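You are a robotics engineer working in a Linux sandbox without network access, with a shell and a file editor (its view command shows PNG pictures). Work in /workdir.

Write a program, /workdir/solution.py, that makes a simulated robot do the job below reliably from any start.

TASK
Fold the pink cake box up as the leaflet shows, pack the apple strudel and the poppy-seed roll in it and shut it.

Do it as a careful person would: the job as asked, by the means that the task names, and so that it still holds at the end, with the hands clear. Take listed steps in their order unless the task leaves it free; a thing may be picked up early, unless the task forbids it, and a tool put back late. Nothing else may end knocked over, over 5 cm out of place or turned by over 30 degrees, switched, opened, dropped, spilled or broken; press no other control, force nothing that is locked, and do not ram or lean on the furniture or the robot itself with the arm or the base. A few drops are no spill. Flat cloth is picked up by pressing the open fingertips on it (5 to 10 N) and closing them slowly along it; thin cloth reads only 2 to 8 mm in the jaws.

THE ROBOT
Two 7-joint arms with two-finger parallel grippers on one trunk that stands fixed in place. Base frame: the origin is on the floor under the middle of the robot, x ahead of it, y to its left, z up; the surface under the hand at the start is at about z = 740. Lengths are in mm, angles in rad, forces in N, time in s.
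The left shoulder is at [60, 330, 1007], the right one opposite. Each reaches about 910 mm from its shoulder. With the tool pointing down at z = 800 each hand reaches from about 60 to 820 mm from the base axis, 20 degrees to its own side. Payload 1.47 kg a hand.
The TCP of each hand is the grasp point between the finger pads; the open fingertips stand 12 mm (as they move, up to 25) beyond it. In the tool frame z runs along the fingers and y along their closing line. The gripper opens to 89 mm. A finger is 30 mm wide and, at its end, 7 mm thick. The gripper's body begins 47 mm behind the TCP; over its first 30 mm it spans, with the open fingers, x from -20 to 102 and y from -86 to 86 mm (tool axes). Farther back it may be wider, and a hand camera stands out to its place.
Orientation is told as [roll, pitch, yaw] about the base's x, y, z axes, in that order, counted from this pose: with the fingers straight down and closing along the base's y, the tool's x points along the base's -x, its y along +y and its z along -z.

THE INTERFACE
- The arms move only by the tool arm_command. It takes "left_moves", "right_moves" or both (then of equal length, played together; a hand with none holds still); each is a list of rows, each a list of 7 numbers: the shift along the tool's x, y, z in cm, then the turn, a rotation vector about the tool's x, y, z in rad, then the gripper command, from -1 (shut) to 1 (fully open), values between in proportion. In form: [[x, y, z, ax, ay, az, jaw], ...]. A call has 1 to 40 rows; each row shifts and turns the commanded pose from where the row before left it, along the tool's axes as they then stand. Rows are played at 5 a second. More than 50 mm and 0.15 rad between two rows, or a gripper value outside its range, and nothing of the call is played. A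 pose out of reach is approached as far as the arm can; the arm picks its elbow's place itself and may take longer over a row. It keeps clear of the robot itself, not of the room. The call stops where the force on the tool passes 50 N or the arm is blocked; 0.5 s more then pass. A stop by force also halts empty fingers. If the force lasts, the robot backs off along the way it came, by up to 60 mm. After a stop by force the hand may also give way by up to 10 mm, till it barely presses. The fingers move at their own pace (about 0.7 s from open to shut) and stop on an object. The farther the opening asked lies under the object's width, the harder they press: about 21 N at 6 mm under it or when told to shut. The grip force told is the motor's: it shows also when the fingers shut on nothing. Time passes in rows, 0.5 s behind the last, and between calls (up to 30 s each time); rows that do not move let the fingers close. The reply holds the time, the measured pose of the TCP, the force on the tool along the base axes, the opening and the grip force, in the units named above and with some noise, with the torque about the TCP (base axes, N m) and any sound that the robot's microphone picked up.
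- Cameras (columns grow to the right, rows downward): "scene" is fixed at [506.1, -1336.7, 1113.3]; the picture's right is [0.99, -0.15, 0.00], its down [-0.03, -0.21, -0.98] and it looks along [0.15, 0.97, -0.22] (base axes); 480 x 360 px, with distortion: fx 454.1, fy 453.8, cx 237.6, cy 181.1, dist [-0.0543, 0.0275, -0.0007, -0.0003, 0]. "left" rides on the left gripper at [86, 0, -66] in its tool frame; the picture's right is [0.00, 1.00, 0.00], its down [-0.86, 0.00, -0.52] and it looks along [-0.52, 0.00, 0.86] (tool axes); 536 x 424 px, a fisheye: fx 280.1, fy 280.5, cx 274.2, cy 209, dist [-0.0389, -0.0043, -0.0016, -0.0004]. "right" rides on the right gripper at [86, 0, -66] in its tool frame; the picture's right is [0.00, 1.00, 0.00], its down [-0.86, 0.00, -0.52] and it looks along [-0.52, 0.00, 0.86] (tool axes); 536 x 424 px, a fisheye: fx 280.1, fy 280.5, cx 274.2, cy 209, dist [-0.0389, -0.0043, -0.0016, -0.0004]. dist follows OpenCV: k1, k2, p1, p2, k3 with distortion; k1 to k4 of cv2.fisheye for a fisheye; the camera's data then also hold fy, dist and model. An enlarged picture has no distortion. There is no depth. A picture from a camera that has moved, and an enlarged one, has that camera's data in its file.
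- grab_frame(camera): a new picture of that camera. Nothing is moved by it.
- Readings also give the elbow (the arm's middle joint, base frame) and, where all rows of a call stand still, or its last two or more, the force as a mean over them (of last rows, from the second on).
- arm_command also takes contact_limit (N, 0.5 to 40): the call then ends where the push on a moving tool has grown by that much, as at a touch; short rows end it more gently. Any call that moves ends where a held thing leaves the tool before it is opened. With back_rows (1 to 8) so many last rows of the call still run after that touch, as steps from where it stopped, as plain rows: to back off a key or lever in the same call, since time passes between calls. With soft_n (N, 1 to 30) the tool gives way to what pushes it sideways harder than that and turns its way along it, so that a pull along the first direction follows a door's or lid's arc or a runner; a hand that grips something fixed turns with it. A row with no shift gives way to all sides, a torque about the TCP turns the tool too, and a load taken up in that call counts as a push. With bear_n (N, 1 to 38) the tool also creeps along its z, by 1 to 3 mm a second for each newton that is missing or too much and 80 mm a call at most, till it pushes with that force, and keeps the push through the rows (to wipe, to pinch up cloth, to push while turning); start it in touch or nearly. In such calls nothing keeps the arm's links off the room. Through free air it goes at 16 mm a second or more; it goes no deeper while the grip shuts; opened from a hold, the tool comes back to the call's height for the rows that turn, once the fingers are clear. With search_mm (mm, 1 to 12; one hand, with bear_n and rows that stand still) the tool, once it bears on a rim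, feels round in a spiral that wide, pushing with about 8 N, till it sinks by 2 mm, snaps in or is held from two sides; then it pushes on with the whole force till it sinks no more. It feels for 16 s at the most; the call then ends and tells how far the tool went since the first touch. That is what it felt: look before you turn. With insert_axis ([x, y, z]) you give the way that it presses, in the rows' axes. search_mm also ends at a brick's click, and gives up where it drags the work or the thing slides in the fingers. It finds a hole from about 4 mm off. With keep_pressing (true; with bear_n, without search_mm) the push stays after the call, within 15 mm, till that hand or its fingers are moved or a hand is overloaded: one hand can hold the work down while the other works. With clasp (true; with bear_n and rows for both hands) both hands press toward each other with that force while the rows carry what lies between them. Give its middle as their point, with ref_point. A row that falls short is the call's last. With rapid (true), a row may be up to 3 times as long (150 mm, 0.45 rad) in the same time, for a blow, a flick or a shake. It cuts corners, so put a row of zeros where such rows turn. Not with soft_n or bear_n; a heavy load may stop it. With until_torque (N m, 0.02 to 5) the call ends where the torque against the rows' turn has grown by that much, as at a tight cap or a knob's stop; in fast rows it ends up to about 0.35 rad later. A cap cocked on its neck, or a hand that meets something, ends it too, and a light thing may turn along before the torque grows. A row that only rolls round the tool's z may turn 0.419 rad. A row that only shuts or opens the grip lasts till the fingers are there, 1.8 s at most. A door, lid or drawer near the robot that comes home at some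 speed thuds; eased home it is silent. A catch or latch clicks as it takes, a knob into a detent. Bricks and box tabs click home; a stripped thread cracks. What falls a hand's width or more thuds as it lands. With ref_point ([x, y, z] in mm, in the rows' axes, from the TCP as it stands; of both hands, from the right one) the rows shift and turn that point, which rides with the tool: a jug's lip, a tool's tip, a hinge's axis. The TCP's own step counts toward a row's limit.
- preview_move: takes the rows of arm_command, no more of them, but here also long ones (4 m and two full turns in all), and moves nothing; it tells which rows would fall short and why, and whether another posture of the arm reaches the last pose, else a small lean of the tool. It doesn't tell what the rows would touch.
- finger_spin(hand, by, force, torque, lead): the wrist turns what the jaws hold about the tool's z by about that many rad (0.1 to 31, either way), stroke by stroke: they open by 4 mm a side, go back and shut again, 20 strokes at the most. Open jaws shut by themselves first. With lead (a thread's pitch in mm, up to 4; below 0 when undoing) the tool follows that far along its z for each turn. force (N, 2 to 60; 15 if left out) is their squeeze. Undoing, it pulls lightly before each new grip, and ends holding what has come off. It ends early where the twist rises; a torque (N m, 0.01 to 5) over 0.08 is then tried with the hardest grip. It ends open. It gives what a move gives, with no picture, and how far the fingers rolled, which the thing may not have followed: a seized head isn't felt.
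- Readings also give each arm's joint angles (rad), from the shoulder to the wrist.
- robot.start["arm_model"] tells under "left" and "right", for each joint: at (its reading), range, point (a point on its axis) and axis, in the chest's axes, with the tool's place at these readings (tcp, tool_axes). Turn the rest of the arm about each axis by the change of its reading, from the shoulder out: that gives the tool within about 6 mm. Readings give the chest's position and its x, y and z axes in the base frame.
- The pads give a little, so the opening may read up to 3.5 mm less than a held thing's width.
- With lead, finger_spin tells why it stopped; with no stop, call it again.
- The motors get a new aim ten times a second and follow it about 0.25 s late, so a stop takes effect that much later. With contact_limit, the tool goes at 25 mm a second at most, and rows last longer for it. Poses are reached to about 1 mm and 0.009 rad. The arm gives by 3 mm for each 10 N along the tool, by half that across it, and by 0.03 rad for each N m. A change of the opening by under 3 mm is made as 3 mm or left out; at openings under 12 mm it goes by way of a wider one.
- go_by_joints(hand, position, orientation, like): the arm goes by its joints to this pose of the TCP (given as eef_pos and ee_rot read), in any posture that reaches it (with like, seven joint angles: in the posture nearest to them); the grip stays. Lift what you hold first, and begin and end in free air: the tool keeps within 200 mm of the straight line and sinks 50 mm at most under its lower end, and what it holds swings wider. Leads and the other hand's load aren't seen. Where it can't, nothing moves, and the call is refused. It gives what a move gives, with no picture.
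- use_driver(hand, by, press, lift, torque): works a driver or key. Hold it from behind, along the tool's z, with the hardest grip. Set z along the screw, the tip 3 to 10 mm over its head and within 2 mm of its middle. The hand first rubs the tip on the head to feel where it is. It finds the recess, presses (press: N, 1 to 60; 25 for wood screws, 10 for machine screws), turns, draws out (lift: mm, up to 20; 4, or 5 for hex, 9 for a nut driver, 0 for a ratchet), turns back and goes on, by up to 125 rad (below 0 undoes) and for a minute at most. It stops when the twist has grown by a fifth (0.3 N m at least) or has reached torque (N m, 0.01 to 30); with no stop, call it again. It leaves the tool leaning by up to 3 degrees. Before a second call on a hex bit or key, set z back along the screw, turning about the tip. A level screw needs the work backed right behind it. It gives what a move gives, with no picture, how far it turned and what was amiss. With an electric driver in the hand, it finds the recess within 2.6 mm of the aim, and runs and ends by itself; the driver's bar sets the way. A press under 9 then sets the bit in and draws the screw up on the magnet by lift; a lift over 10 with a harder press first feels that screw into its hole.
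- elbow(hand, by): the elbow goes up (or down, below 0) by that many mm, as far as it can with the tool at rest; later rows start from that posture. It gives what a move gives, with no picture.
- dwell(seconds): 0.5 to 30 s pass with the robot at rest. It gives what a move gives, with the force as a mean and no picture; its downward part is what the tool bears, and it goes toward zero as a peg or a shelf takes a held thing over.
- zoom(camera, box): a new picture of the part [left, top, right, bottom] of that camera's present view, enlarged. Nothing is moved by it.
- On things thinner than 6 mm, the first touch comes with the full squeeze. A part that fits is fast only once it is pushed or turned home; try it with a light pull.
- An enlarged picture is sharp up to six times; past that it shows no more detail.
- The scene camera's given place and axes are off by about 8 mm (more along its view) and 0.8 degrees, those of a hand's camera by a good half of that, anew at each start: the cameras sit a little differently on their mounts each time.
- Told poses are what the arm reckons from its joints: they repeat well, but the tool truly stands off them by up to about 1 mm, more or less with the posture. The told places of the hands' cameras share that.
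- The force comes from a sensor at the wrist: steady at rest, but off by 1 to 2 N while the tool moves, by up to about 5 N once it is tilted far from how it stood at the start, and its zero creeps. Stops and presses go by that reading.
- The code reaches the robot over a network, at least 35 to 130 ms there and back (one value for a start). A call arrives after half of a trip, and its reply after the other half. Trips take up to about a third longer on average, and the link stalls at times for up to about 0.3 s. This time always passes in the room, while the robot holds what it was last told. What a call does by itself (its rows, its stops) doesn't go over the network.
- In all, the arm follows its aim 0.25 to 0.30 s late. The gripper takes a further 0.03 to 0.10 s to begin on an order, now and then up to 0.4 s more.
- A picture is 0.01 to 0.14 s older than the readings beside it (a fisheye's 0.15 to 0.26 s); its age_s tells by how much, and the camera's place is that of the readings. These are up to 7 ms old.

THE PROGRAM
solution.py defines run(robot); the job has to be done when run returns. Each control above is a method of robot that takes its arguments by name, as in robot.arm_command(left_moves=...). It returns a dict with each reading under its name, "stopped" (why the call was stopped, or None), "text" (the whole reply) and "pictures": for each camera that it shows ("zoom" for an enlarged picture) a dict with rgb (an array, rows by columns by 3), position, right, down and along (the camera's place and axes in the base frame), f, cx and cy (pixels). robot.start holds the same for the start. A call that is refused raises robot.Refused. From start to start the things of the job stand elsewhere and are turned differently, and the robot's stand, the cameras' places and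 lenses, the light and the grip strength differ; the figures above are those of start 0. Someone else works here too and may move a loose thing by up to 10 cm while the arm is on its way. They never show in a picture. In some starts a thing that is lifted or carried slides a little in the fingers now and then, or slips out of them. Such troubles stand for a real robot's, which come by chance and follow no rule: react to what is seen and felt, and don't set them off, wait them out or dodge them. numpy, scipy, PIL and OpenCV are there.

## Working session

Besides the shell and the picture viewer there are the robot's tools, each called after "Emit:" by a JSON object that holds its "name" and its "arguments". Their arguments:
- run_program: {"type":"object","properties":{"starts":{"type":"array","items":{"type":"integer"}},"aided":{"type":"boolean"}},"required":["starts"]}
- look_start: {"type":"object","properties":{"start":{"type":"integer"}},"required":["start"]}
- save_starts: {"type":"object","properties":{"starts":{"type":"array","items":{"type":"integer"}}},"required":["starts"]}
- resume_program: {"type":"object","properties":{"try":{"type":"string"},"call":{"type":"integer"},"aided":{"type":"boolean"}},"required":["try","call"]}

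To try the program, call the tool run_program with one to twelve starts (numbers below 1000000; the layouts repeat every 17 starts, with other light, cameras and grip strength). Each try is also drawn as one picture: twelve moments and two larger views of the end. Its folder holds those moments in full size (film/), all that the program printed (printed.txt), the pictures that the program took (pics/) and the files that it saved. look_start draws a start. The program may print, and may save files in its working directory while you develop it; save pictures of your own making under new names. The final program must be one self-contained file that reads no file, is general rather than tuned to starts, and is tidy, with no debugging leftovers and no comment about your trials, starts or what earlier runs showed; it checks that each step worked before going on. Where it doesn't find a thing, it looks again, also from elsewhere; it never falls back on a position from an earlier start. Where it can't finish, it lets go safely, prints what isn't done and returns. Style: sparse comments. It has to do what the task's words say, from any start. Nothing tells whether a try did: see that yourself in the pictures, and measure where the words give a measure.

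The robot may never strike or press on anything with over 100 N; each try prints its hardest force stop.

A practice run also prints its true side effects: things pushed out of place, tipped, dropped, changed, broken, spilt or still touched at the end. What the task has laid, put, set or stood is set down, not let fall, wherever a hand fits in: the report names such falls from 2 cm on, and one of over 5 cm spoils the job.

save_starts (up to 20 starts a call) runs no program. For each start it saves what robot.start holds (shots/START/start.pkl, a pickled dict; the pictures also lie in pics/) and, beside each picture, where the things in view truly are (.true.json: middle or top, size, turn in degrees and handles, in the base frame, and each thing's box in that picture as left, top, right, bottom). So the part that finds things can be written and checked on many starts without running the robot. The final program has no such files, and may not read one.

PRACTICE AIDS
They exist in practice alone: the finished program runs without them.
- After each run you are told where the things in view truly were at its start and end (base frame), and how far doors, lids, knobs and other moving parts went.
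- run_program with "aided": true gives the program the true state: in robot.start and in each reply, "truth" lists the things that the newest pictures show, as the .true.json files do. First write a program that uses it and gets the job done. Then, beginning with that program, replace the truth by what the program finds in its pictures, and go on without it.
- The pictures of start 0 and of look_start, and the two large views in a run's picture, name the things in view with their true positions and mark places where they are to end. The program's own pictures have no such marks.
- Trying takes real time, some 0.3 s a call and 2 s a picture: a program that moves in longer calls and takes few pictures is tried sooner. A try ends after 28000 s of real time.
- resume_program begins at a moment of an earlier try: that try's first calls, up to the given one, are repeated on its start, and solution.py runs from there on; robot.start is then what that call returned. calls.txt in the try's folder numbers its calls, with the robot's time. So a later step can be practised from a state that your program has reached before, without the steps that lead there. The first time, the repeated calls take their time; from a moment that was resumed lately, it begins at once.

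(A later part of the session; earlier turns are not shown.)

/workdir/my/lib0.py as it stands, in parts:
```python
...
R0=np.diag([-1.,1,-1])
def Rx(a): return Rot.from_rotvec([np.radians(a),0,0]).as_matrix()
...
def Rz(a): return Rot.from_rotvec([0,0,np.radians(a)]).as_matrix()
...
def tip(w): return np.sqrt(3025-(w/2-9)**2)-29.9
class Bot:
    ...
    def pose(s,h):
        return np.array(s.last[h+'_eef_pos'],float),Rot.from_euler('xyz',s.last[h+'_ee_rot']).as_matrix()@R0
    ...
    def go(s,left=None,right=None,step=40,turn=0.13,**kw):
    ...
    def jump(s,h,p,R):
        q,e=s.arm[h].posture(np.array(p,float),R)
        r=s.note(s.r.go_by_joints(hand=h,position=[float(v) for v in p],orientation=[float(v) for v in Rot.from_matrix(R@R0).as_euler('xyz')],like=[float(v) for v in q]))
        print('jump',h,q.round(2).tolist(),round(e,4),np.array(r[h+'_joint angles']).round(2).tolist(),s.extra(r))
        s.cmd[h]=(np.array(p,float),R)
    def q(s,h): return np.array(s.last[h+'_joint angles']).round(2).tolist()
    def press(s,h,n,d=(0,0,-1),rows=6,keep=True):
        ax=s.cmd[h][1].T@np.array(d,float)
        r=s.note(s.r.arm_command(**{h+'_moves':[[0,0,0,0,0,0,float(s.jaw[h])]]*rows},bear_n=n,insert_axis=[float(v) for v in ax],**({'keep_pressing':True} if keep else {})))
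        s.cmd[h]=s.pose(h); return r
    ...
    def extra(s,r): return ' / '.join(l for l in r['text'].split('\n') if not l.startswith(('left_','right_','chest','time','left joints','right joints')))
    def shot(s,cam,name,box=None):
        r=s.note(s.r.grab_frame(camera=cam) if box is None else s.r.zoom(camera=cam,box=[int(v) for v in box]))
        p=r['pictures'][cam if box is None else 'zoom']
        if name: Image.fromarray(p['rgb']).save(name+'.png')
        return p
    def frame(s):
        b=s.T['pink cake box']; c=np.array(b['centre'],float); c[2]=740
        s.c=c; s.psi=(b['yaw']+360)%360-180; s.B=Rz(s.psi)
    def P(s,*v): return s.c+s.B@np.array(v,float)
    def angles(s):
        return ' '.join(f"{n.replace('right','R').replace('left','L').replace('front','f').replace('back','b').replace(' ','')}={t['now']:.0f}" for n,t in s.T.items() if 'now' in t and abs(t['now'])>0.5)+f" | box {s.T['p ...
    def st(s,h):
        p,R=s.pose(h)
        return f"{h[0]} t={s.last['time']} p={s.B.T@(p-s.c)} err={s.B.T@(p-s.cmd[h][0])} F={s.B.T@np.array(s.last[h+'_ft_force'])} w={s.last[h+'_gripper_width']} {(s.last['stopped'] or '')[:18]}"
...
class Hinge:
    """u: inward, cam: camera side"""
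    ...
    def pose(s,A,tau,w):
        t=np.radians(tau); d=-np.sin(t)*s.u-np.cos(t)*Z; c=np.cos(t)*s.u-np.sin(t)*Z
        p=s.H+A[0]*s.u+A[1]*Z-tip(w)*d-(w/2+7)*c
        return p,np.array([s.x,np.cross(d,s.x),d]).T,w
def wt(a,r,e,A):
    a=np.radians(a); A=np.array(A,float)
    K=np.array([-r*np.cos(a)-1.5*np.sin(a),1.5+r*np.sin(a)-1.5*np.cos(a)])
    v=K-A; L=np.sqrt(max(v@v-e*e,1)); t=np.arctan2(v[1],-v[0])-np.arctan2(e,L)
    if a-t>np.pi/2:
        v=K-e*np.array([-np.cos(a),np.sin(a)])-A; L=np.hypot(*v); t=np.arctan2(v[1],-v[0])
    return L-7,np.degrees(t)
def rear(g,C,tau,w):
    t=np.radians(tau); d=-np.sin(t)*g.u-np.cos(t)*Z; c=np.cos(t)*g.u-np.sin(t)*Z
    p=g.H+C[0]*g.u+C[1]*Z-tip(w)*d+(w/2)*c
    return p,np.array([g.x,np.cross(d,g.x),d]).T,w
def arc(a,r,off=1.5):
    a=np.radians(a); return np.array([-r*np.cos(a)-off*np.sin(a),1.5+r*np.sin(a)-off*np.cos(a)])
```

Emit:
{"name": "run_program", "arguments": {"starts": [0], "aided": true}}

```text
start 0: the program ran to its end; ended at 39 s after 22 calls; force stops 0; side effects: cake box is still touched; picture: runs/016_start0/film.png
truly, at the start (base frame, mm): pink cake box middle [607.0, -113.0, 741.0], turned 175.0 degrees; apple strudel middle [800.0, 210.0, 769.0], turned -145.0 degrees; pink cake box inside top [607.0, -115.0, 743.0], turned 175.0 degrees; poppy-seed roll middle [731.0, 162.0, 769.0], turned -145.0 degrees; pink cake box right front ear middle [502.0, 18.0, 741.0], turned to -0.0 degrees (shut 90.0, open 0.0); pink cake box right back ear middle [482.0, -223.0, 741.0], turned to 0.0 degrees (shut 90.0, open 0.0); pink cake box right side middle [492.0, -104.0, 741.0], turned to 0.0 degrees (shut 90.0, open 0.0); pink cake box inner wall middle [622.0, 61.0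, 741.0], turned to 0.0 degrees (shut 90.0, open 0.0); pink cake box right lid wing middle [481.0, -343.0, 741.0], turned to 0.0 degrees (shut 90.0, open 0.0); pink cake box wall top middle [619.0, 34.0, 741.0], turned to -0.0 degrees (shut 90.0, open 0.0); pink cake box front wall middle [617.0, 7.0, 741.0], turned to -0.0 degrees (shut 90.0, open 0.0); pink cake box back wall middle [597.0, -234.0, 741.0], turned to -0.0 degrees (shut 90.0, open 0.0); pink cake box lid middle [587.0, -349.0, 741.0], turned to 0.0 degrees (shut 90.0, open 0.0); cooling board middle [765.0, 186.0, 747.0], turned -145.0 degrees; pink cake box left back ear middle [712.0, -243.0, 741.0], turned to 0.0 degrees (shut 90.0, open 0.0); pink cake box lid flap middle [578.0, -459.0, 741.0], turned to 0.0 degrees (shut 90.0, open 0.0)
truly, at the end (base frame, mm): pink cake box middle [611.0, -116.0, 741.0], turned 175.0 degrees; apple strudel middle [800.0, 210.0, 769.0], turned -145.0 degrees; pink cake box inside top [611.0, -118.0, 743.0], turned 175.0 degrees; poppy-seed roll middle [731.0, 162.0, 769.0], turned -145.0 degrees; pink cake box right side middle [496.0, -106.0, 742.0], turned to 0.9 degrees (shut 90.0, open 0.0); pink cake box left side middle [727.0, -126.0, 741.0], turned to 0.0 degrees (shut 90.0, open 0.0); pink cake box front wall middle [622.0, 4.0, 741.0], turned to 0.0 degrees (shut 90.0, open 0.0); pink cake box left front ear middle [737.0, -4.0, 742.0], turned to 0.0 degrees (shut 90.0, open 0.0); pink cake box right back ear middle [486.0, -226.0, 742.0], turned to 0.1 degrees (shut 90.0, open 0.0); pink cake box wall top middle [624.0, 32.0, 742.0], turned to -0.0 degrees (shut 90.0, open 0.0); pink cake box right front ear middle [507.0, 16.0, 742.0], turned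 to 0.0 degrees (shut 90.0, open 0.0); pink cake box inner wall middle [627.0, 58.0, 742.0], turned to -0.0 degrees (shut 90.0, open 0.0); pink cake box back wall middle [601.0, -236.0, 741.0], turned to 0.0 degrees (shut 90.0, open 0.0); pink cake box left back ear middle [716.0, -246.0, 742.0], turned to 0.0 degrees (shut 90.0, open 0.0); pink cake box right lid wing middle [485.0, -345.0, 742.0], turned to 0.0 degrees (shut 90.0, open 0.0); pink cake box lid middle [591.0, -351.0, 742.0], turned to -0.0 degrees (shut 90.0, open 0.0)
truly, parts that move: pink cake box right front ear turns from 90 (shut) to 0 (open) degrees: -0 at the start, -0 to -0 on the way, 0 at the end; pink cake box right back ear turns from 90 (shut) to 0 (open) degrees: 0 at the start, 0 to 0.1 on the way, 0.1 at the end; pink cake box right side turns from 90 (shut) to 0 (open) degrees: 0 at the start, 0 to 0.9 on the way, 0.9 at the end; pink cake box inner wall turns from 90 (shut) to 0 (open) degrees: 0 at the start, 0 to 0 on the way, -0 at the end; pink cake box right lid wing turns from 90 (shut) to 0 (open) degrees: 0 at the start, 0 to 0 on the way, 0 at the end; pink cake box wall top turns from 90 (shut) to 0 (open) degrees: -0 at the start, -0 to -0 on the way, -0 at the end; pink cake box front wall turns from 90 (shut) to 0 (open) degrees: -0 at the start, -0 to -0 on the way, 0 at the end; pink cake box back wall turns from 90 (shut) to 0 (open) degrees: -0 at the start, -0 to -0 on the way, 0 at the end
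jump left [0.35, 0.93, 0.2, 1.14, 0.41, 0.93, 1.71] 0.0 [0.34, 0.93, 0.2, 1.15, 0.42, 0.92, 1.7] 
jump right [0.29, -0.02, -0.0, 2.11, 0.0, 1.05, 1.95] 0.0 [0.51, -0.02, -0.22, 2.11, -0.0, 1.05, 1.95] 
l t=15.7 p=[58.7 44.  30.9] err=[0. 0. 0.] F=[-8.2  2.2 25.2] w=0.0 
a r t=19.1 p=[-117.3   -9.9   22.7] err=[0. 0. 0.] F=[-0.6 -0.2  0.9] w=65.9 stopped in row 5 ( [0.59, 0.37, -0.12, 2.25, -0.0, 0.46, 2.15]
dz 0.5838590456580732
r t=19.9 p=[-113.3  -10.    22.8] err=[ 0.9 -0.   0.1] F=[0.5 0.  0.6] w=65.9 
r t=21.9 p=[-108.1   -9.7   23.2] err=[0. 0. 0.] F=[-0.8 -0.3  0.2] w=65.9 stopped in row 7 (  | box [610.0, -115.0, 741.0] 175.0 tilt 0
du 0.06884189714241501
r t=22.8 p=[-107.1   -9.8   22.5] err=[-0.5  0.2 -0.2] F=[-3.3 -0.9  3. ] w=67.2  l t=22.8 p=[56.3 45.5 30.7] err=[ 0.7 -0.2 -0.2] F=[-5.9  0.8 23.9] w=0.0   | box [610.0, -115.0, 741.0] 175.0 tilt 0
r t=24.2 p=[-99.1 -10.   46.9] err=[-0.2  0.   0.2] F=[-0.   0.1 -0.4] w=65.9  Rside=1 | box [611.0, -116.0, 741.0] 175.0 tilt 0 
a r t=27.0 p=[-116.    -9.9   23.1] err=[0. 0. 0.] F=[ 0.1 -0.1 -0.1] w=65.9 stopped in row 4 ( [0.59, 0.37, -0.12, 2.25, -0.01, 0.46, 2.15]
dz 0.9838590456580505
r t=28.6 p=[-113.9  -10.7   22.6] err=[ 0.2 -0.7 -0.5] F=[-0.   0.5  1.3] w=65.9 
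r t=29.8 p=[-112.1  -10.5   22.7] err=[0. 0. 0.] F=[ 0.9 -0.2  1.3] w=65.9 stopped in row 3 ( Rside=1 | box [611.0, -116.0, 741.0] 175.0 tilt 0
du -3.9719784936599356
r t=30.7 p=[-110.2  -10.8   22.8] err=[-1.1 -0.8 -0.3] F=[ 0.1 -0.1 -0.2] w=65.9  l t=30.7 p=[55.8 45.9 30.9] err=[ 1.4 -0.7  0. ] F=[-6.3  1.6 25.4] w=0.0  Rside=1 | box [611.0, -116.0, 741.0] 175.0 tilt 0
r t=32.1 p=[-100.7  -10.1   44.8] err=[-0.3 -0.1 -0.7] F=[ 0.   0.  -0.2] w=65.9  Rside=1 | box [611.0, -116.0, 741.0] 175.0 tilt 0 
a r t=34.9 p=[-117.4   -9.6   23. ] err=[0. 0. 0.] F=[ 0.2  0.  -0.2] w=65.9 stopped in row 5 ( [0.59, 0.37, -0.12, 2.25, -0.0, 0.46, 2.14]
dz 0.8838590456580278
r t=35.8 p=[-113.9  -11.4   22.7] err=[ 0.2 -1.4 -0.3] F=[-0.2 -0.3 -0.1] w=65.9 
r t=36.9 p=[-113.2  -10.1   23. ] err=[0. 0. 0.] F=[-0.2 -0.   0.1] w=65.9 stopped in row 3 ( Rside=1 | box [611.0, -116.0, 741.0] 175.0 tilt 0
du -5.01175106312551
r t=37.7 p=[-108.2  -10.5   22.7] err=[-0.  -0.5 -0.3] F=[-0.1 -0.1  0.5] w=65.9  l t=37.7 p=[56.1 45.8 30.9] err=[ 1.7 -0.9  0. ] F=[-5.5  0.8 24.9] w=0.0  Rside=1 | box [611.0, -116.0, 741.0] 175.0 tilt 0
r t=39.2 p=[-98.4 -10.3  42.9] err=[-0.  -0.3 -0.6] F=[ 0.2 -0.3 -0.2] w=65.9  Rside=1 | box [611.0, -116.0, 741.0] 175.0 tilt 0
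```

```bash
cd /workdir; head -c 1500 runs/016_start0/printed.txt
```

```text
jump left [0.35, 0.93, 0.2, 1.14, 0.41, 0.93, 1.71] 0.0 [0.34, 0.93, 0.2, 1.15, 0.42, 0.92, 1.7] 
jump right [0.29, -0.02, -0.0, 2.11, 0.0, 1.05, 1.95] 0.0 [0.51, -0.02, -0.22, 2.11, -0.0, 1.05, 1.95] 
l t=15.7 p=[58.7 44.  30.9] err=[0. 0. 0.] F=[-8.2  2.2 25.2] w=0.0 
a r t=19.1 p=[-117.3   -9.9   22.7] err=[0. 0. 0.] F=[-0.6 -0.2  0.9] w=65.9 stopped in row 5 ( [0.59, 0.37, -0.12, 2.25, -0.0, 0.46, 2.15]
dz 0.5838590456580732
r t=19.9 p=[-113.3  -10.    22.8] err=[ 0.9 -0.   0.1] F=[0.5 0.  0.6] w=65.9 
r t=21.9 p=[-108.1   -9.7   23.2] err=[0. 0. 0.] F=[-0.8 -0.3  0.2] w=65.9 stopped in row 7 (  | box [610.0, -115.0, 741.0] 175.0 tilt 0
du 0.06884189714241501
r t=22.8 p=[-107.1   -9.8   22.5] err=[-0.5  0.2 -0.2] F=[-3.3 -0.9  3. ] w=67.2  l t=22.8 p=[56.3 45.5 30.7] err=[ 0.7 -0.2 -0.2] F=[-5.9  0.8 23.9] w=0.0   | box [610.0, -115.0, 741.0] 175.0 tilt 0
r t=24.2 p=[-99.1 -10.   46.9] err=[-0.2  0.   0.2] F=[-0.   0.1 -0.4] w=65.9  Rside=1 | box [611.0, -116.0, 741.0] 175.0 tilt 0 
a r t=27.0 p=[-116.    -9.9   23.1] err=[0. 0. 0.] F=[ 0.1 -0.1 -0.1] w=65.9 stopped in row 4 ( [0.59, 0.37, -0.12, 2.25, -0.01, 0.46, 2.15]
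dz 0.9838590456580505
r t=28.6 p=[-113.9  -10.7   22.6] err=[ 0.2 -0.7 -0.5] F=[-0.   0.5  1.3] w=65.9 
r t=29.8 p=[-112.1  -10.5   22.7] err=[0. 0. 0.] F=[ 0.9 -0.2  1.3] w=65.9 stopped in row 3 ( Rside=1 | box [611.0, -116.0, 741.0] 175.0 tilt 0
du -3.9719784936599356
r t=30.7 p=[-110.2  -10.8   22.8] err=[-1.1 -0.8 -0.3] F=[ 0.1 -0.1 -0.2] w=65.9  l t=
```

```bash
cd /workdir; cat my/lib0.py > solution.py; cat >> solution.py <<'EOF'
def lift(b,h,name,Hb,ub,r,cam):
    b.frame(); g=Hinge(b.P(*Hb,0),b.B@np.array([*ub,0.]),cam)
    w=66; t0=-4.5
    b.go(**{h:[rear(g,(-r-8,60),t0,w),rear(g,(-r-8,6),t0,w)]})
    b.go(**{h:rear(g,(-r-8,-4),t0,w)},contact_limit=2,step=2)
    dz=b.cmd[h][0][2]-rear(g,(0,0),t0,w)[0][2]; print('dz',dz)
    return g,np.array([0,dz]),w,t0
def run(robot):
    b=Bot(robot); b.frame(); b.last=robot.start
    Rl=b.B@Rx(-30)@Rz(-90)@R0
    b.jump('left',b.P(55,45,100),Rl)
    b.jump('right',[500,-200,950],b.B@Rz(90)@R0)
    r=48; h='right'
    b.go(left=[(b.P(55,45,60),Rl,0),(b.P(55,45,36),Rl,0)])
    b.press('left',25,rows=10); print(b.st('left'))
    for push,sl in ((4,0.05),(6,0.1),(9,0.15)):
        g,o,w,t0=lift(b,h,'a',(-91.5,-10),(1,0),r,[0,-1,0])
        b.go(right=rear(g,o+[-r+push,0],t0,w),step=4); print(b.st(h),b.st('left'),b.angles())
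        way=[rear(g,o+arc(a,r-push-sl*a,0)-[0,1.5],t0,w) for a in (8,16,24,32)]
        b.go(right=way); print(b.st(h),b.angles(),b.extra(b.last))
        if b.T['right side']['now']>15: break
    else: return
    b.shot('scene','a1',[100,130,340,310])
    b.frame(); g=Hinge(b.P(-91.5,-10,0),b.B@np.array([1,0,0.]),[0,-1,0])
    for a,rr in ((45,42),(60,41),(75,40),(90,39),(110,39),(130,39),(145,39),(155,39),(165,39),(172,39),(178,39),(185,39)):
        b.go(right=rear(g,o+arc(a,rr),t0 if a<90 else 0,w if a<90 else 30),step=5); print(a,b.st(h)[8:],b.angles()[:-30])
    b.shot('scene','a2',[100,130,340,310])
    b.go(right=[rear(g,o+arc(a,39),0,30) for a in (160,130,100,70)]+[rear(g,(-40,80),0,30)],step=8); print(b.st(h),b.angles())
    b.shot('scene','a3',[100,130,340,310])
EOF
```

```text
(no output)
```

Emit:
{"name": "run_program", "arguments": {"starts": [0], "aided": true}}

```text
start 0: the program ran to its end; ended at 48 s after 28 calls; force stops 0; side effects: cake box is still touched; picture: runs/017_start0/film.png
truly, at the start (base frame, mm): pink cake box middle [607.0, -113.0, 741.0], turned 175.0 degrees; apple strudel middle [800.0, 210.0, 769.0], turned -145.0 degrees; pink cake box inside top [607.0, -115.0, 743.0], turned 175.0 degrees; poppy-seed roll middle [731.0, 162.0, 769.0], turned -145.0 degrees; pink cake box right front ear middle [502.0, 18.0, 741.0], turned to -0.0 degrees (shut 90.0, open 0.0); pink cake box right back ear middle [482.0, -223.0, 741.0], turned to 0.0 degrees (shut 90.0, open 0.0); pink cake box right side middle [492.0, -104.0, 741.0], turned to 0.0 degrees (shut 90.0, open 0.0); pink cake box inner wall middle [622.0, 61.0, 741.0], turned to 0.0 degrees (shut 90.0, open 0.0); pink cake box right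 lid wing middle [481.0, -343.0, 741.0], turned to 0.0 degrees (shut 90.0, open 0.0); pink cake box wall top middle [619.0, 34.0, 741.0], turned to -0.0 degrees (shut 90.0, open 0.0); pink cake box front wall middle [617.0, 7.0, 741.0], turned to -0.0 degrees (shut 90.0, open 0.0); pink cake box back wall middle [597.0, -234.0, 741.0], turned to -0.0 degrees (shut 90.0, open 0.0); pink cake box lid middle [587.0, -349.0, 741.0], turned to 0.0 degrees (shut 90.0, open 0.0); cooling board middle [765.0, 186.0, 747.0], turned -145.0 degrees; pink cake box left back ear middle [712.0, -243.0, 741.0], turned to 0.0 degrees (shut 90.0, open 0.0); pink cake box lid flap middle [578.0, -459.0, 741.0], turned to 0.0 degrees (shut 90.0, open 0.0)
truly, at the end (base frame, mm): pink cake box middle [617.0, -118.0, 741.0], turned 176.0 degrees; apple strudel middle [800.0, 210.0, 769.0], turned -145.0 degrees; pink cake box inside top [617.0, -119.0, 743.0], turned 176.0 degrees; poppy-seed roll middle [731.0, 162.0, 769.0], turned -145.0 degrees; pink cake box left side middle [732.0, -125.0, 742.0], turned to 0.1 degrees (shut 90.0, open 0.0); pink cake box right side middle [526.0, -112.0, 766.0], turned to 91.9 degrees (shut 90.0, open 0.0); pink cake box front wall middle [625.0, 3.0, 742.0], turned to 0.0 degrees (shut 90.0, open 0.0); pink cake box left front ear middle [740.0, -3.0, 742.0], turned to 0.0 degrees (shut 90.0, open 0.0); pink cake box wall top middle [627.0, 30.0, 742.0], turned to -0.0 degrees (shut 90.0, open 0.0); pink cake box right back ear middle [501.0, -224.0, 766.0], turned to -40.9 degrees (shut 90.0, open 0.0); pink cake box inner wall middle [628.0, 57.0, 742.0], turned to -0.0 degrees (shut 90.0, open 0.0); pink cake box right front ear middle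 [515.0, 4.0, 766.0], turned to -40.9 degrees (shut 90.0, open 0.0); pink cake box back wall middle [609.0, -238.0, 742.0], turned to 0.1 degrees (shut 90.0, open 0.0); pink cake box left back ear middle [724.0, -245.0, 742.0], turned to 0.1 degrees (shut 90.0, open 0.0); pink cake box right lid wing middle [496.0, -350.0, 742.0], turned to 0.0 degrees (shut 90.0, open 0.0); pink cake box lid middle [601.0, -354.0, 742.0], turned to -0.1 degrees (shut 90.0, open 0.0)
truly, parts that move: pink cake box right front ear turns from 90 (shut) to 0 (open) degrees: -0 at the start, -78.9 to -0 on the way, -40.9 at the end; pink cake box right back ear turns from 90 (shut) to 0 (open) degrees: 0 at the start, -78.9 to 0 on the way, -40.9 at the end; pink cake box right side turns from 90 (shut) to 0 (open) degrees: 0 at the start, 0 to 161.7 on the way, 91.9 at the end; pink cake box inner wall turns from 90 (shut) to 0 (open) degrees: 0 at the start, 0 to 0 on the way, -0 at the end; pink cake box right lid wing turns from 90 (shut) to 0 (open) degrees: 0 at the start, 0 to 0 on the way, 0 at the end; pink cake box wall top turns from 90 (shut) to 0 (open) degrees: -0 at the start, -0 to -0 on the way, -0 at the end; pink cake box front wall turns from 90 (shut) to 0 (open) degrees: -0 at the start, -0 to -0 on the way, 0 at the end; pink cake box back wall turns from 90 (shut) to 0 (open) degrees: -0 at the start, -0 to 0.1 on the way, 0.1 at the end
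.41, 0.93, 1.71] 0.0 [0.37, 0.92, 0.16, 1.14, 0.45, 0.93, 1.7] 
jump right [0.29, -0.02, -0.0, 2.11, 0.0, 1.05, 1.95] 0.0 [0.47, -0.02, -0.18, 2.11, -0.01, 1.04, 1.95] 
l t=15.7 p=[58.6 43.8 30.7] err=[0. 0. 0.] F=[-8.7  2.3 25.2] w=0.0 
dz 0.783859045658005
r t=20.8 p=[-106.4   -9.2   22.1] err=[-2.3  0.8 -0.8] F=[-4.4 -0.5  2.6] w=67.2  l t=20.8 p=[56.3 45.3 30.8] err=[ 0.8 -0.2  0.1] F=[-6.4  1.2 24.2] w=0.0   | box [611.0, -116.0, 741.0] 175.0 tilt 0
r t=22.2 p=[-95.8 -10.   45.3] err=[ 0.3  0.  -0.1] F=[-0.1 -0.  -0.4] w=65.9   | box [612.0, -116.0, 741.0] 175.0 tilt 0 
dz 0.783859045658005
r t=26.6 p=[-106.4   -9.8   22. ] err=[-4.2  0.2 -0.9] F=[-7.1  0.4  2.5] w=68.0  l t=26.6 p=[55.5 45.7 30.7] err=[ 2.2 -0.6  0. ] F=[-3.  -0.8 23.4] w=0.0   | box [613.0, -116.0, 741.0] 175.0 tilt 0
SHORT right 9.6 [0.53, 0.37, -0.08, 2.19, -0.01, 0.53, 2.11] 
r t=28.1 p=[-99.8 -12.4  37.1] err=[0. 0. 0.] F=[-9.2 -1.9 -3.1] w=68.0  Rside=18 | box [616.0, -118.0, 742.0] 176.0 tilt 0 
45  p=[-89.5  -8.8  57.5] err=[1.4 1.2 4.5] F=[-9.5 -1.8  3. ] w=68.9  Rside=48 | box [617.
SHORT right 7.7 [0.51, 0.36, -0.09, 2.1, -0.01, 0.61, 2.07] 
60  p=[-78.5  -8.5  65.9] err=[0. 0. 0.] F=[-6.8 -1.2  3.6] w=68.0  Rside=63 | box [617.
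75  p=[-70.8  -8.3  67.7] err=[1.1 1.7 5.1] F=[-8.9 -1.4 13.1] w=69.7  Rside=71 | box [617.
90  p=[-73.3  -8.3  73.9] err=[4.7 1.7 7.8] F=[-3.  -1.  13.5] w=31.3  Rside=90 | box [617.
110  p=[-60.3  -8.2  68.4] err=[4.3 1.8 4.2] F=[-1.2  1.2  6.8] w=31.3  Rside=113 | box [617.
130  p=[-48.4  -9.4  60.4] err=[4.2 0.6 2.5] F=[-0.8  0.2  3.7] w=30.5  Rside=132 | box [617.
145  p=[-42.7  -9.2  55. ] err=[2.8 0.8 4.3] F=[-4.9 -0.8  8.3] w=31.6  Rfear=-8 Rbear=-8 Rside=139 | box [617.
155  p=[-39.3  -9.3  51.3] err=[2.4 0.7 6.4] F=[-7.2 -1.9 12.5] w=32.4  Rfear=-22 Rbear=-22 Rside=145 | box [617.
165  p=[-36.3  -9.2  47.5] err=[2.9 0.8 8.9] F=[-8.1 -2.6 15.4] w=32.4  Rfear=-42 Rbear=-42 Rside=151 | box [617.
172  p=[-34.  -9.  42.] err=[4.1 1.  8. ] F=[-6.1 -1.8 13.5] w=32.1  Rfear=-73 Rbear=-73 Rside=160 | box [617.
178  p=[-33.1  -9.2  41. ] err=[ 4.4  0.8 11.1] F=[-8.4 -3.5 19.1] w=32.7  Rfear=-78 Rbear=-78 Rside=161 | box [617.
185  p=[-32.3  -9.1  40.1] err=[ 5.2  0.9 14.9] F=[-10.3  -4.5  25.8] w=33.5  Rfear=-79 Rbear=-79 Rside=162 | box [617.
SHORT right 3.5 [0.52, 0.23, -0.08, 2.15, 0.02, 0.76, 2.07] 
r t=47.5 p=[-113.5  -10.1  103.1] err=[0. 0. 0.] F=[ 0.2  0.  -0.1] w=30.5  Rfear=-41 Rbear=-41 Rside=92 | box [617.0, -118.0, 741.0] 176.0 tilt 0
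```

```bash
cd /workdir; cat my/lib0.py > solution.py; cat >> solution.py <<'EOF'
def fold(b,h,name,Hb,ub,r,cam,deep=14,sq=6,w=78):
    b.frame(); g=Hinge(b.P(*Hb,0),b.B@np.array([*ub,0.]),cam)
    s=w+7-r-5; t0=-np.degrees(3/(w+7))
    b.jump(h,*g.pose((s,100),t0,w)[:2])
    b.go(**{h:[g.pose((s,60),t0,w),g.pose((s,8),t0,w)]})
    b.go(**{h:g.pose((s,-4),t0,w)},contact_limit=2,step=2)
    dz=b.cmd[h][0][2]-g.pose((s,3),t0,w)[0][2]; print(name,'dz',dz)
    z=3+dz-deep
    b.go(**{h:g.pose((s,z),t0,w)},step=5); print(b.st(h),b.last[h+'_finger_force'],b.angles())
    b.go(**{h:[g.pose((s+2,z),t0+1,w-5-sq)]*2}); print(b.st(h),b.last[h+'_finger_force'],b.angles())
    for aa in ((6,14,22,30,40,50),(65,80,95),(110,120,130)):
        way=[]
        for a in aa:
            ww,t=wt(a,r,np.clip((a-40)*0.15,0,7),(s,3))
            way.append(g.pose((s+2+min(a,50)*0.08,z+np.clip((a-30)*0.2,0,deep-9)),t+1.5,ww-sq*np.clip((90-a)/50,0.3,1)))
        b.go(**{h:way},turn=0.145); print(aa[-1],round(ww,1),round(t,1),b.st(h),b.last[h+'_finger_force'],b.angles(),b.last['stopped'])
        if b.T[name]['now']<10: break
    b.shot('scene',name[:8].replace(' ','_'),[100,130,340,310])
    ok=b.T[name]['now']>10
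    if ok:
        for a in (140,150,160,166):
            Q=arc(a,r-7); t=max(0,(160-a)*0.8)
            b.go(**{h:rear(g,Q+[6,dz],t,ww)}); print(a,b.st(h),b.angles())
        b.go(**{h:[rear(g,arc(a,r-7)+[6,dz],0,ww) for a in (140,110,80)]+[rear(g,(-20,70),0,ww)]},step=10); print(b.angles())
    else: b.go(**{h:g.pose((s,60),0,w)})
    return ok
def run(robot):
    b=Bot(robot); b.frame()
    b.jump('left',[300,400,1000],R0)
    for kw in ({},dict(deep=18,sq=9),dict(deep=16,sq=8,w=66)):
        if fold(b,'right','right lid wing',(-87,-250),(1,0),39,[0,-1,0],**kw): break
    fold(b,'right','lid flap',(0,-327.5),(0,1),39.5,[1,0,0],**kw)
EOF
```

```text
(no output)
```

Emit:
{"name": "run_program", "arguments": {"starts": [0], "aided": true}}

```text
start 0: the program ran to its end; ended at 57 s after 33 calls; force stops 0; side effects: none; picture: runs/018_start0/film.png
truly, at the start (base frame, mm): pink cake box middle [607.0, -113.0, 741.0], turned 175.0 degrees; apple strudel middle [800.0, 210.0, 769.0], turned -145.0 degrees; pink cake box inside top [607.0, -115.0, 743.0], turned 175.0 degrees; poppy-seed roll middle [731.0, 162.0, 769.0], turned -145.0 degrees; pink cake box right front ear middle [502.0, 18.0, 741.0], turned to -0.0 degrees (shut 90.0, open 0.0); pink cake box right back ear middle [482.0, -223.0, 741.0], turned to 0.0 degrees (shut 90.0, open 0.0); pink cake box right side middle [492.0, -104.0, 741.0], turned to 0.0 degrees (shut 90.0, open 0.0); pink cake box inner wall middle [622.0, 61.0, 741.0], turned to 0.0 degrees (shut 90.0, open 0.0); pink cake box right lid wing middle [481.0, -343.0, 741.0], turned to 0.0 degrees (shut 90.0, open 0.0); pink cake box wall top middle [619.0, 34.0, 741.0], turned to -0.0 degrees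 (shut 90.0, open 0.0); pink cake box front wall middle [617.0, 7.0, 741.0], turned to -0.0 degrees (shut 90.0, open 0.0); pink cake box back wall middle [597.0, -234.0, 741.0], turned to -0.0 degrees (shut 90.0, open 0.0); pink cake box lid middle [587.0, -349.0, 741.0], turned to 0.0 degrees (shut 90.0, open 0.0); cooling board middle [765.0, 186.0, 747.0], turned -145.0 degrees; pink cake box left back ear middle [712.0, -243.0, 741.0], turned to 0.0 degrees (shut 90.0, open 0.0); pink cake box lid flap middle [578.0, -459.0, 741.0], turned to 0.0 degrees (shut 90.0, open 0.0)
truly, at the end (base frame, mm): pink cake box middle [643.0, -84.0, 742.0], turned -180.0 degrees; apple strudel middle [801.0, 213.0, 769.0], turned -145.0 degrees; pink cake box inside top [643.0, -86.0, 743.0], turned -180.0 degrees; poppy-seed roll middle [732.0, 166.0, 769.0], turned -145.0 degrees; pink cake box lid flap middle [644.0, -431.0, 742.0], turned to 0.5 degrees (shut 90.0, open 0.0); pink cake box lid middle [644.0, -320.0, 741.0], turned to 0.0 degrees (shut 90.0, open 0.0); pink cake box left lid wing middle [749.0, -323.0, 742.0], turned to 0.5 degrees (shut 90.0, open 0.0); pink cake box right lid wing middle [538.0, -324.0, 744.0], turned to 6.9 degrees (shut 90.0, open 0.0); pink cake box back wall middle [643.0, -205.0, 742.0], turned to -0.0 degrees (shut 90.0, open 0.0); pink cake box left back ear middle [759.0, -204.0, 742.0], turned to 0.1 degrees (shut 90.0, open 0.0); pink cake box right back ear middle [528.0, -205.0, 742.0], turned to 0.0 degrees (shut 90.0, open 0.0); cake box leaflet middle [948.0, -290.0, 873.0], turned -71.0 degrees; pink cake box left side middle [759.0, -84.0, 742.0], turned to 0.1 degrees (shut 90.0, open 0.0); pink cake box right side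 middle [527.0, -85.0, 742.0], turned to 0.1 degrees (shut 90.0, open 0.0); pudding basin middle [980.0, -660.0, 789.0], turned -90.0 degrees
truly, parts that move: pink cake box right front ear turns from 90 (shut) to 0 (open) degrees: -0 at the start, -0 to -0 on the way, 0 at the end; pink cake box right back ear turns from 90 (shut) to 0 (open) degrees: 0 at the start, 0 to 0 on the way, 0 at the end; pink cake box right side turns from 90 (shut) to 0 (open) degrees: 0 at the start, 0 to 0.1 on the way, 0.1 at the end; pink cake box inner wall turns from 90 (shut) to 0 (open) degrees: 0 at the start, 0 to 0 on the way, 0 at the end; pink cake box right lid wing turns from 90 (shut) to 0 (open) degrees: 0 at the start, 0 to 6.9 on the way, 6.9 at the end; pink cake box wall top turns from 90 (shut) to 0 (open) degrees: -0 at the start, -0 to -0 on the way, 0 at the end; pink cake box front wall turns from 90 (shut) to 0 (open) degrees: -0 at the start, -0 to -0 on the way, 0 at the end; pink cake box back wall turns from 90 (shut) to 0 (open) degrees: -0 at the start, -0.2 to -0 on the way, -0 at the end
 t=17.5 p=[ -85.6 -250.1   18. ] err=[-0.8 -0.1 10. ] F=[-11.6  -1.   23.2] w=75.3  16.2  | box [610.0, -113.0, 742.0] 175.0 tilt 0
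50 65.6 21.0 r t=19.4 p=[ -65.8 -250.    27.3] err=[0. 0. 0.] F=[-0.6  0.4  1.7] w=61.6 stopped in row 6 ( 0.0  | box [619.0, -113.0, 742.0] 176.0 tilt 0 stopped in row 6 (right hand): the held thing left the tool; the commanded pose is now the measured one
jump right [-0.06, 0.08, -0.0, 2.31, -0.0, 0.72, 1.58] 0.0 [-0.04, 0.08, -0.02, 2.31, 0.0, 0.72, 1.58] 
right lid wing dz 0.43555758090587915
r t=26.2 p=[ -90.4 -250.3   14.1] err=[ 2.2 -0.3 14.1] F=[-8.6 -0.6 28.5] w=85.6  15.7  | box [620.0, -113.0, 742.0] 176.0 tilt 0
r t=27.8 p=[ -84.9 -249.9   17.3] err=[-1.5  0.1 12.5] F=[-14.5  -0.7  28.2] w=75.9  20.0  | box [623.0, -113.0, 742.0] 176.0 tilt 0
50 65.6 21.0 r t=29.5 p=[ -65.1 -249.1   23.9] err=[0. 0. 0.] F=[-1.1  0.2  2.2] w=56.4 stopped in row 6 ( 0.1 Rlidwing=1 | box [641.0, -111.0, 742.0] 178.0 tilt 0 stopped in row 6 (right hand): the held thing left the tool; the commanded pose is now the measured one
jump right [-0.06, 0.14, 0.0, 2.22, 0.0, 0.74, 1.55] 0.0 [-0.01, 0.14, -0.04, 2.22, 0.0, 0.74, 1.55] 
right lid wing dz 0.572538780635
r t=36.8 p=[ -96.2 -249.7   19.5] err=[ 2.5  0.3 14. ] F=[-7.  -0.1 26.5] w=71.3  11.1 Rlidwing=1 | box [641.0, -111.0, 742.0] 178.0 tilt 0
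r t=37.8 p=[ -89.9 -249.9   21.9] err=[ 0.1  0.1 12.9] F=[-12.6  -0.1  26.3] w=62.1  17.1 Rlidwing=1 | box [647.0, -111.0, 742.0] 178.0 tilt 0
50 54.6 25.0 r t=40.1 p=[ -69.3 -250.    28.4] err=[0. 0. 0.] F=[-1.1  0.2  1.3] w=49.1 stopped in row 6 ( 0.1 Rlidwing=7 | box [650.0, -110.0, 742.0] 179.0 tilt 0 stopped in row 6 (right hand): the held thing left the tool; the commanded pose is now the measured one
jump right [-0.23, 0.54, 0.01, 1.62, 0.04, 0.99, -0.22] 0.0 [-0.23, 0.54, 0.02, 1.62, 0.04, 0.99, -0.22] 
lid flap dz 0.3725387806349545
r t=50.9 p=[   2.8 -341.6   19.5] err=[ 2.8 -1.8 14.2] F=[-7.2 -0.3 21.1] w=70.5  9.4 Rlidwing=7 | box [652.0, -111.0, 742.0] 180.0 tilt 0
SHORT right 16.3 [-0.22, 0.69, 0.01, 1.67, 0.04, 0.77, -0.21] 
r t=52.1 p=[   3.9 -337.9   23.1] err=[0. 0. 0.] F=[-2.3 -6.4 18.6] w=58.1  19.3 Rlidwing=7 lidflap=1 | box [652.0, -110.0, 742.0] 180.0 tilt 0
50 54.6 25.4 r t=54.7 p=[  -2.7 -301.4   16.3] err=[0. 0. 0.] F=[-0.8 -0.   2.6] w=50.8 stopped in row 6 ( 0.0 Rlidwing=7 | box [643.0, -85.0, 742.0] -180.0 tilt 0 stopped in row 6 (right hand): the held thing left the tool; the commanded pose is now the measured one
```

```bash
cd /workdir; head -c 2500 runs/018_start0/printed.txt
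```

```text
jump left [-0.28, -0.81, -0.0, 2.61, 0.0, 1.35, 2.86] 0.0 [-0.32, -0.82, 0.03, 2.61, 0.02, 1.35, 2.83] 
jump right [-0.06, 0.03, -0.0, 2.37, -0.0, 0.71, 1.6] 0.0 [0.17, 0.02, -0.23, 2.38, 0.01, 0.7, 1.59] 
right lid wing dz 0.3355575809058564
r t=16.3 p=[ -90.7 -250.2   15.1] err=[ 1.8 -0.2 11.2] F=[-6.8 -0.5 23.6] w=84.0  12.5  | box [607.0, -113.0, 742.0] 175.0 tilt 0
r t=17.5 p=[ -85.6 -250.1   18. ] err=[-0.8 -0.1 10. ] F=[-11.6  -1.   23.2] w=75.3  16.2  | box [610.0, -113.0, 742.0] 175.0 tilt 0
50 65.6 21.0 r t=19.4 p=[ -65.8 -250.    27.3] err=[0. 0. 0.] F=[-0.6  0.4  1.7] w=61.6 stopped in row 6 ( 0.0  | box [619.0, -113.0, 742.0] 176.0 tilt 0 stopped in row 6 (right hand): the held thing left the tool; the commanded pose is now the measured one
jump right [-0.06, 0.08, -0.0, 2.31, -0.0, 0.72, 1.58] 0.0 [-0.04, 0.08, -0.02, 2.31, 0.0, 0.72, 1.58] 
right lid wing dz 0.43555758090587915
r t=26.2 p=[ -90.4 -250.3   14.1] err=[ 2.2 -0.3 14.1] F=[-8.6 -0.6 28.5] w=85.6  15.7  | box [620.0, -113.0, 742.0] 176.0 tilt 0
r t=27.8 p=[ -84.9 -249.9   17.3] err=[-1.5  0.1 12.5] F=[-14.5  -0.7  28.2] w=75.9  20.0  | box [623.0, -113.0, 742.0] 176.0 tilt 0
50 65.6 21.0 r t=29.5 p=[ -65.1 -249.1   23.9] err=[0. 0. 0.] F=[-1.1  0.2  2.2] w=56.4 stopped in row 6 ( 0.1 Rlidwing=1 | box [641.0, -111.0, 742.0] 178.0 tilt 0 stopped in row 6 (right hand): the held thing left the tool; the commanded pose is now the measured one
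jump right [-0.06, 0.14, 0.0, 2.22, 0.0, 0.74, 1.55] 0.0 [-0.01, 0.14, -0.04, 2.22, 0.0, 0.74, 1.55] 
right lid wing dz 0.572538780635
r t=36.8 p=[ -96.2 -249.7   19.5] err=[ 2.5  0.3 14. ] F=[-7.  -0.1 26.5] w=71.3  11.1 Rlidwing=1 | box [641.0, -111.0, 742.0] 178.0 tilt 0
r t=37.8 p=[ -89.9 -249.9   21.9] err=[ 0.1  0.1 12.9] F=[-12.6  -0.1  26.3] w=62.1  17.1 Rlidwing=1 | box [647.0, -111.0, 742.0] 178.0 tilt 0
50 54.6 25.0 r t=40.1 p=[ -69.3 -250.    28.4] err=[0. 0. 0.] F=[-1.1  0.2  1.3] w=49.1 stopped in row 6 ( 0.1 Rlidwing=7 | box [650.0, -110.0, 742.0] 179.0 tilt 0 stopped in row 6 (right hand): the held thing left the tool; the commanded pose is now the measured one
jump right [-0.23, 0.54, 0.01, 1.62, 0.04, 0.99, -0.22] 0.0 [-0.23, 0.54, 0.02, 1.62, 0.04, 0.99, -0.22] 
lid flap dz 0.3725387806349545
r t=50.9 p=[   2.8 -341.6   19.5] err=[ 2.8 -1.8 14.2] F=[-7.2 -0.3 21.1] w=70.5  9.4 Rlidwing=7 | box [652.0, -111.0, 742.0] 180.0 tilt 0
SHORT right 16.3 [-0.22, 0.69, 0.01, 1.67, 0.04, 0.77, -0.21] 
r t=52.1 p=[   3.9 -337.9   23.1] err=
```

```bash
cd /workdir; cat my/lib0.py > solution.py; cat >> solution.py <<'EOF'
def show(b,h,g0,name,r,Hb,ub):
    b.frame(); g=Hinge(b.P(*Hb,0),b.B@np.array([*ub,0.]),g0.x)
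    p,R=b.pose(h); w=b.last[h+'_gripper_width']; d=R[:,2]; c=R[:,1]*np.sign(R[:,1]@g.u)
    f=lambda q:np.array([(q-g.H)@g.u,q[2]-740])
    t=np.degrees(np.arctan2(-d@g.u,-d[2])); tc=np.degrees(np.arctan2(-b.cmd[h][1][:,2]@g.u,-b.cmd[h][1][2,2]))
    a=b.T[name]['now']; F=np.array(b.last[h+'_ft_force'])
    print(f"tilt {tc:.1f}->{t:.1f} w {(b.jaw[h]+1)*44.5:.1f}->{w} ff {b.last[h+'_finger_force']} rear",f(p+tip(w)*d-w/2*c),'edge',arc(a,r),'lead',f(p+tip(w)*d+(w/2+7)*c),'F',np.array([F@g.u,F[2]]),'a',a,'slid',round((g.H-g0.H)@g.u,1),(b.last['stopped'] or '')[:0])
def fold(b,h,name,Hb,ub,r,cam,deep=14,sq=6,w=78,pre=0):
    b.frame(); g=Hinge(b.P(*Hb,0),b.B@np.array([*ub,0.]),cam)
    s=w+7-r-5; t0=-np.degrees(3/(w+7)); S=lambda:show(b,h,g,name,r,Hb,ub)
    b.jump(h,*g.pose((s,100),t0,w)[:2])
    b.go(**{h:[g.pose((s,60),t0,w),g.pose((s,8),t0,w)]})
    b.go(**{h:g.pose((s,-4),t0,w)},contact_limit=2,step=2)
    dz=b.cmd[h][0][2]-g.pose((s,3),t0,w)[0][2]; print(name,'dz',dz)
    z=3+dz-deep
    b.go(**{h:g.pose((s,z),t0+pre,w)},step=5); S()
    b.go(**{h:[g.pose((s+2,z),t0+pre,w-5-sq)]*2}); S()
    for a in (3,8,14,20,26,32,40,50,65,80,95):
        ww,t=wt(a,r,np.clip((a-40)*0.15,0,7),(s,3))
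        b.go(**{h:g.pose((s+2,z),t+pre,ww-sq)},turn=0.145); S()
        if b.last['stopped'] or a>20 and b.T[name]['now']<3: break
    b.go(**{h:g.pose((s,60),0,w)})
def run(robot):
    b=Bot(robot); b.frame()
    b.jump('left',[300,400,1000],R0)
    fold(b,'right','right lid wing',(-87,-250),(1,0),39,[0,-1,0],deep=14,sq=8,w=66,pre=-1)
    fold(b,'right','left lid wing',(87,-250),(-1,0),39,[0,-1,0],deep=14,sq=8,w=66,pre=0)
EOF
```

```text
(no output)
```

Emit:
{"name": "run_program", "arguments": {"starts": [0], "aided": true}}

```text
start 0: the program ran to its end; ended at 36 s after 19 calls; force stops 1, the hardest at 50 N; side effects: none; picture: runs/019_start0/film.png
truly, at the start (base frame, mm): pink cake box middle [607.0, -113.0, 741.0], turned 175.0 degrees; apple strudel middle [800.0, 210.0, 769.0], turned -145.0 degrees; pink cake box inside top [607.0, -115.0, 743.0], turned 175.0 degrees; poppy-seed roll middle [731.0, 162.0, 769.0], turned -145.0 degrees; pink cake box right front ear middle [502.0, 18.0, 741.0], turned to -0.0 degrees (shut 90.0, open 0.0); pink cake box right back ear middle [482.0, -223.0, 741.0], turned to 0.0 degrees (shut 90.0, open 0.0); pink cake box right side middle [492.0, -104.0, 741.0], turned to 0.0 degrees (shut 90.0, open 0.0); pink cake box inner wall middle [622.0, 61.0, 741.0], turned to 0.0 degrees (shut 90.0, open 0.0); pink cake box right lid wing middle [481.0, -343.0, 741.0], turned to 0.0 degrees (shut 90.0, open 0.0); pink cake box wall top middle [619.0, 34.0, 741.0], turned to -0.0 degrees (shut 90.0, open 0.0); pink cake box front wall middle [617.0, 7.0, 741.0], turned to -0.0 degrees (shut 90.0, open 0.0); pink cake box back wall middle [597.0, -234.0, 741.0], turned to -0.0 degrees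 (shut 90.0, open 0.0); pink cake box lid middle [587.0, -349.0, 741.0], turned to 0.0 degrees (shut 90.0, open 0.0); cooling board middle [765.0, 186.0, 747.0], turned -145.0 degrees; pink cake box left back ear middle [712.0, -243.0, 741.0], turned to 0.0 degrees (shut 90.0, open 0.0); pink cake box lid flap middle [578.0, -459.0, 741.0], turned to 0.0 degrees (shut 90.0, open 0.0)
truly, at the end (base frame, mm): pink cake box middle [602.0, -108.0, 742.0], turned 174.0 degrees; apple strudel middle [800.0, 210.0, 769.0], turned -145.0 degrees; pink cake box inside top [602.0, -109.0, 743.0], turned 174.0 degrees; poppy-seed roll middle [731.0, 162.0, 769.0], turned -145.0 degrees; pink cake box left lid wing middle [681.0, -357.0, 742.0], turned to 0.1 degrees (shut 90.0, open 0.0); pink cake box lid middle [576.0, -343.0, 741.0], turned to 0.0 degrees (shut 90.0, open 0.0); pink cake box left back ear middle [704.0, -240.0, 742.0], turned to 0.0 degrees (shut 90.0, open 0.0); pink cake box lid flap middle [564.0, -453.0, 742.0], turned to 0.3 degrees (shut 90.0, open 0.0); pink cake box back wall middle [589.0, -228.0, 742.0], turned to -0.0 degrees (shut 90.0, open 0.0); pink cake box right lid wing middle [471.0, -334.0, 742.0], turned to 0.4 degrees (shut 90.0, open 0.0); pink cake box left side middle [717.0, -120.0, 742.0], turned to 0.1 degrees (shut 90.0, open 0.0); cake box leaflet middle [946.0, -290.0, 873.0], turned -70.0 degrees; pink cake box right back ear middle [474.0, -215.0, 742.0], turned to 0.0 degrees (shut 90.0, open 0.0); pink cake box right side middle [487.0, -95.0, 742.0], turned to 0.1 degrees (shut 90.0, open 0.0); pink cake box left front ear middle [730.0, 1.0, 742.0], turned to 0.0 degrees (shut 90.0, open 0.0); pink cake box front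 wall middle [615.0, 12.0, 742.0], turned to 0.0 degrees (shut 90.0, open 0.0)
truly, parts that move: pink cake box right front ear turns from 90 (shut) to 0 (open) degrees: -0 at the start, -0 to -0 on the way, 0 at the end; pink cake box right back ear turns from 90 (shut) to 0 (open) degrees: 0 at the start, 0 to 0 on the way, 0 at the end; pink cake box right side turns from 90 (shut) to 0 (open) degrees: 0 at the start, 0 to 0.1 on the way, 0.1 at the end; pink cake box inner wall turns from 90 (shut) to 0 (open) degrees: 0 at the start, 0 to 0 on the way, 0 at the end; pink cake box right lid wing turns from 90 (shut) to 0 (open) degrees: 0 at the start, 0 to 0.4 on the way, 0.4 at the end; pink cake box wall top turns from 90 (shut) to 0 (open) degrees: -0 at the start, -0 to -0 on the way, 0 at the end; pink cake box front wall turns from 90 (shut) to 0 (open) degrees: -0 at the start, -0 to -0 on the way, 0 at the end; pink cake box back wall turns from 90 (shut) to 0 (open) degrees: -0 at the start, -0.1 to -0 on the way, -0 at the end
jump left [-0.28, -0.81, -0.0, 2.61, 0.0, 1.35, 2.86] 0.0 [-0.32, -0.82, 0.03, 2.61, 0.02, 1.35, 2.83] 
jump right [-0.05, -0.0, 0.0, 2.4, -0.0, 0.71, 1.61] 0.0 [0.1, -0.0, -0.16, 2.4, -0.0, 0.7, 1.6] 
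right lid wing dz 0.47253878063497723
tilt -3.4->-2.4 w 66.0->71.6 ff 11.1 rear [-45.6  -0.3] edge [-39.   0.] lead [33.  3.] F [-8.8 28. ] a 0.0 slid 0.0 
tilt -3.4->-2.3 w 53.0->61.6 ff 18.2 rear [-37.8   0.2] edge [-39.    0.1] lead [30.8  2.9] F [-15.6  29.5] a 0.1 slid 2.0 
tilt -2.6->-2.6 w 53.0->54.0 ff 2.7 rear [-40.7   0.2] edge [-39.    0.3] lead [20.2  3. ] F [-0.4  2.8] a 0.4 slid 13.3 
jump right [-0.06, 0.72, 0.0, 1.32, 0.0, 1.14, 1.58] 0.0 [-0.05, 0.72, -0.01, 1.32, 0.01, 1.14, 1.57] stops so far: 1, the hardest at 50 N
left lid wing dz 0.47253878063497723
tilt -2.4->-2.4 w 66.0->69.7 ff 6.8 rear [-48.   -0.1] edge [-39.    0.1] lead [28.6  3.1] F [ 4.  16.8] a 0.2 slid 0.0 
SHORT right 14.6 [-0.05, 0.84, -0.02, 1.4, 0.02, 0.94, 1.57] stops so far: 1, the hardest at 50 N
tilt -2.0->-2.0 w 53.0->56.4 ff 13.6 rear [-39.4   0.7] edge [-39.    0.5] lead [24.   2.9] F [-5.5 14.4] a 0.8 slid 2.0 
tilt -0.8->-0.1 w 53.0->61.3 ff 20.0 rear [-40.1   1.2] edge [-39.    0.5] lead [28.2  1.3] F [-6.5 26.1] a 0.7 slid 2.0 
tilt 2.1->3.9 w 52.9->59.9 ff 11.8 rear [-39.7   1.1] edge [-39.    0.1] lead [27.  -3.4] F [-8.3 19.1] a 0.1 slid 2.1 
tilt 5.5->7.3 w 52.5->55.9 ff 8.0 rear [-44.4   1. ] edge [-39.   0.] lead [18. -7.] F [-9.4 15.5] a 0.0 slid 9.4 
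tilt 9.0->10.5 w 52.0->55.6 ff 6.6 rear [-43.8   1.4] edge [-39.   0.] lead [ 17.8 -10. ] F [-7.4 13. ] a 0.0 slid 12.5 
tilt 12.4->13.3 w 51.3->55.1 ff 6.5 rear [-42.8   1.5] edge [-39.   0.] lead [ 17.7 -12.7] F [-4.2 10.9] a 0.0 slid 15.6 
SHORT right 14.4 [-0.03, 0.73, -0.04, 1.47, 0.03, 0.96, 1.57] stops so far: 1, the hardest at 50 N
```

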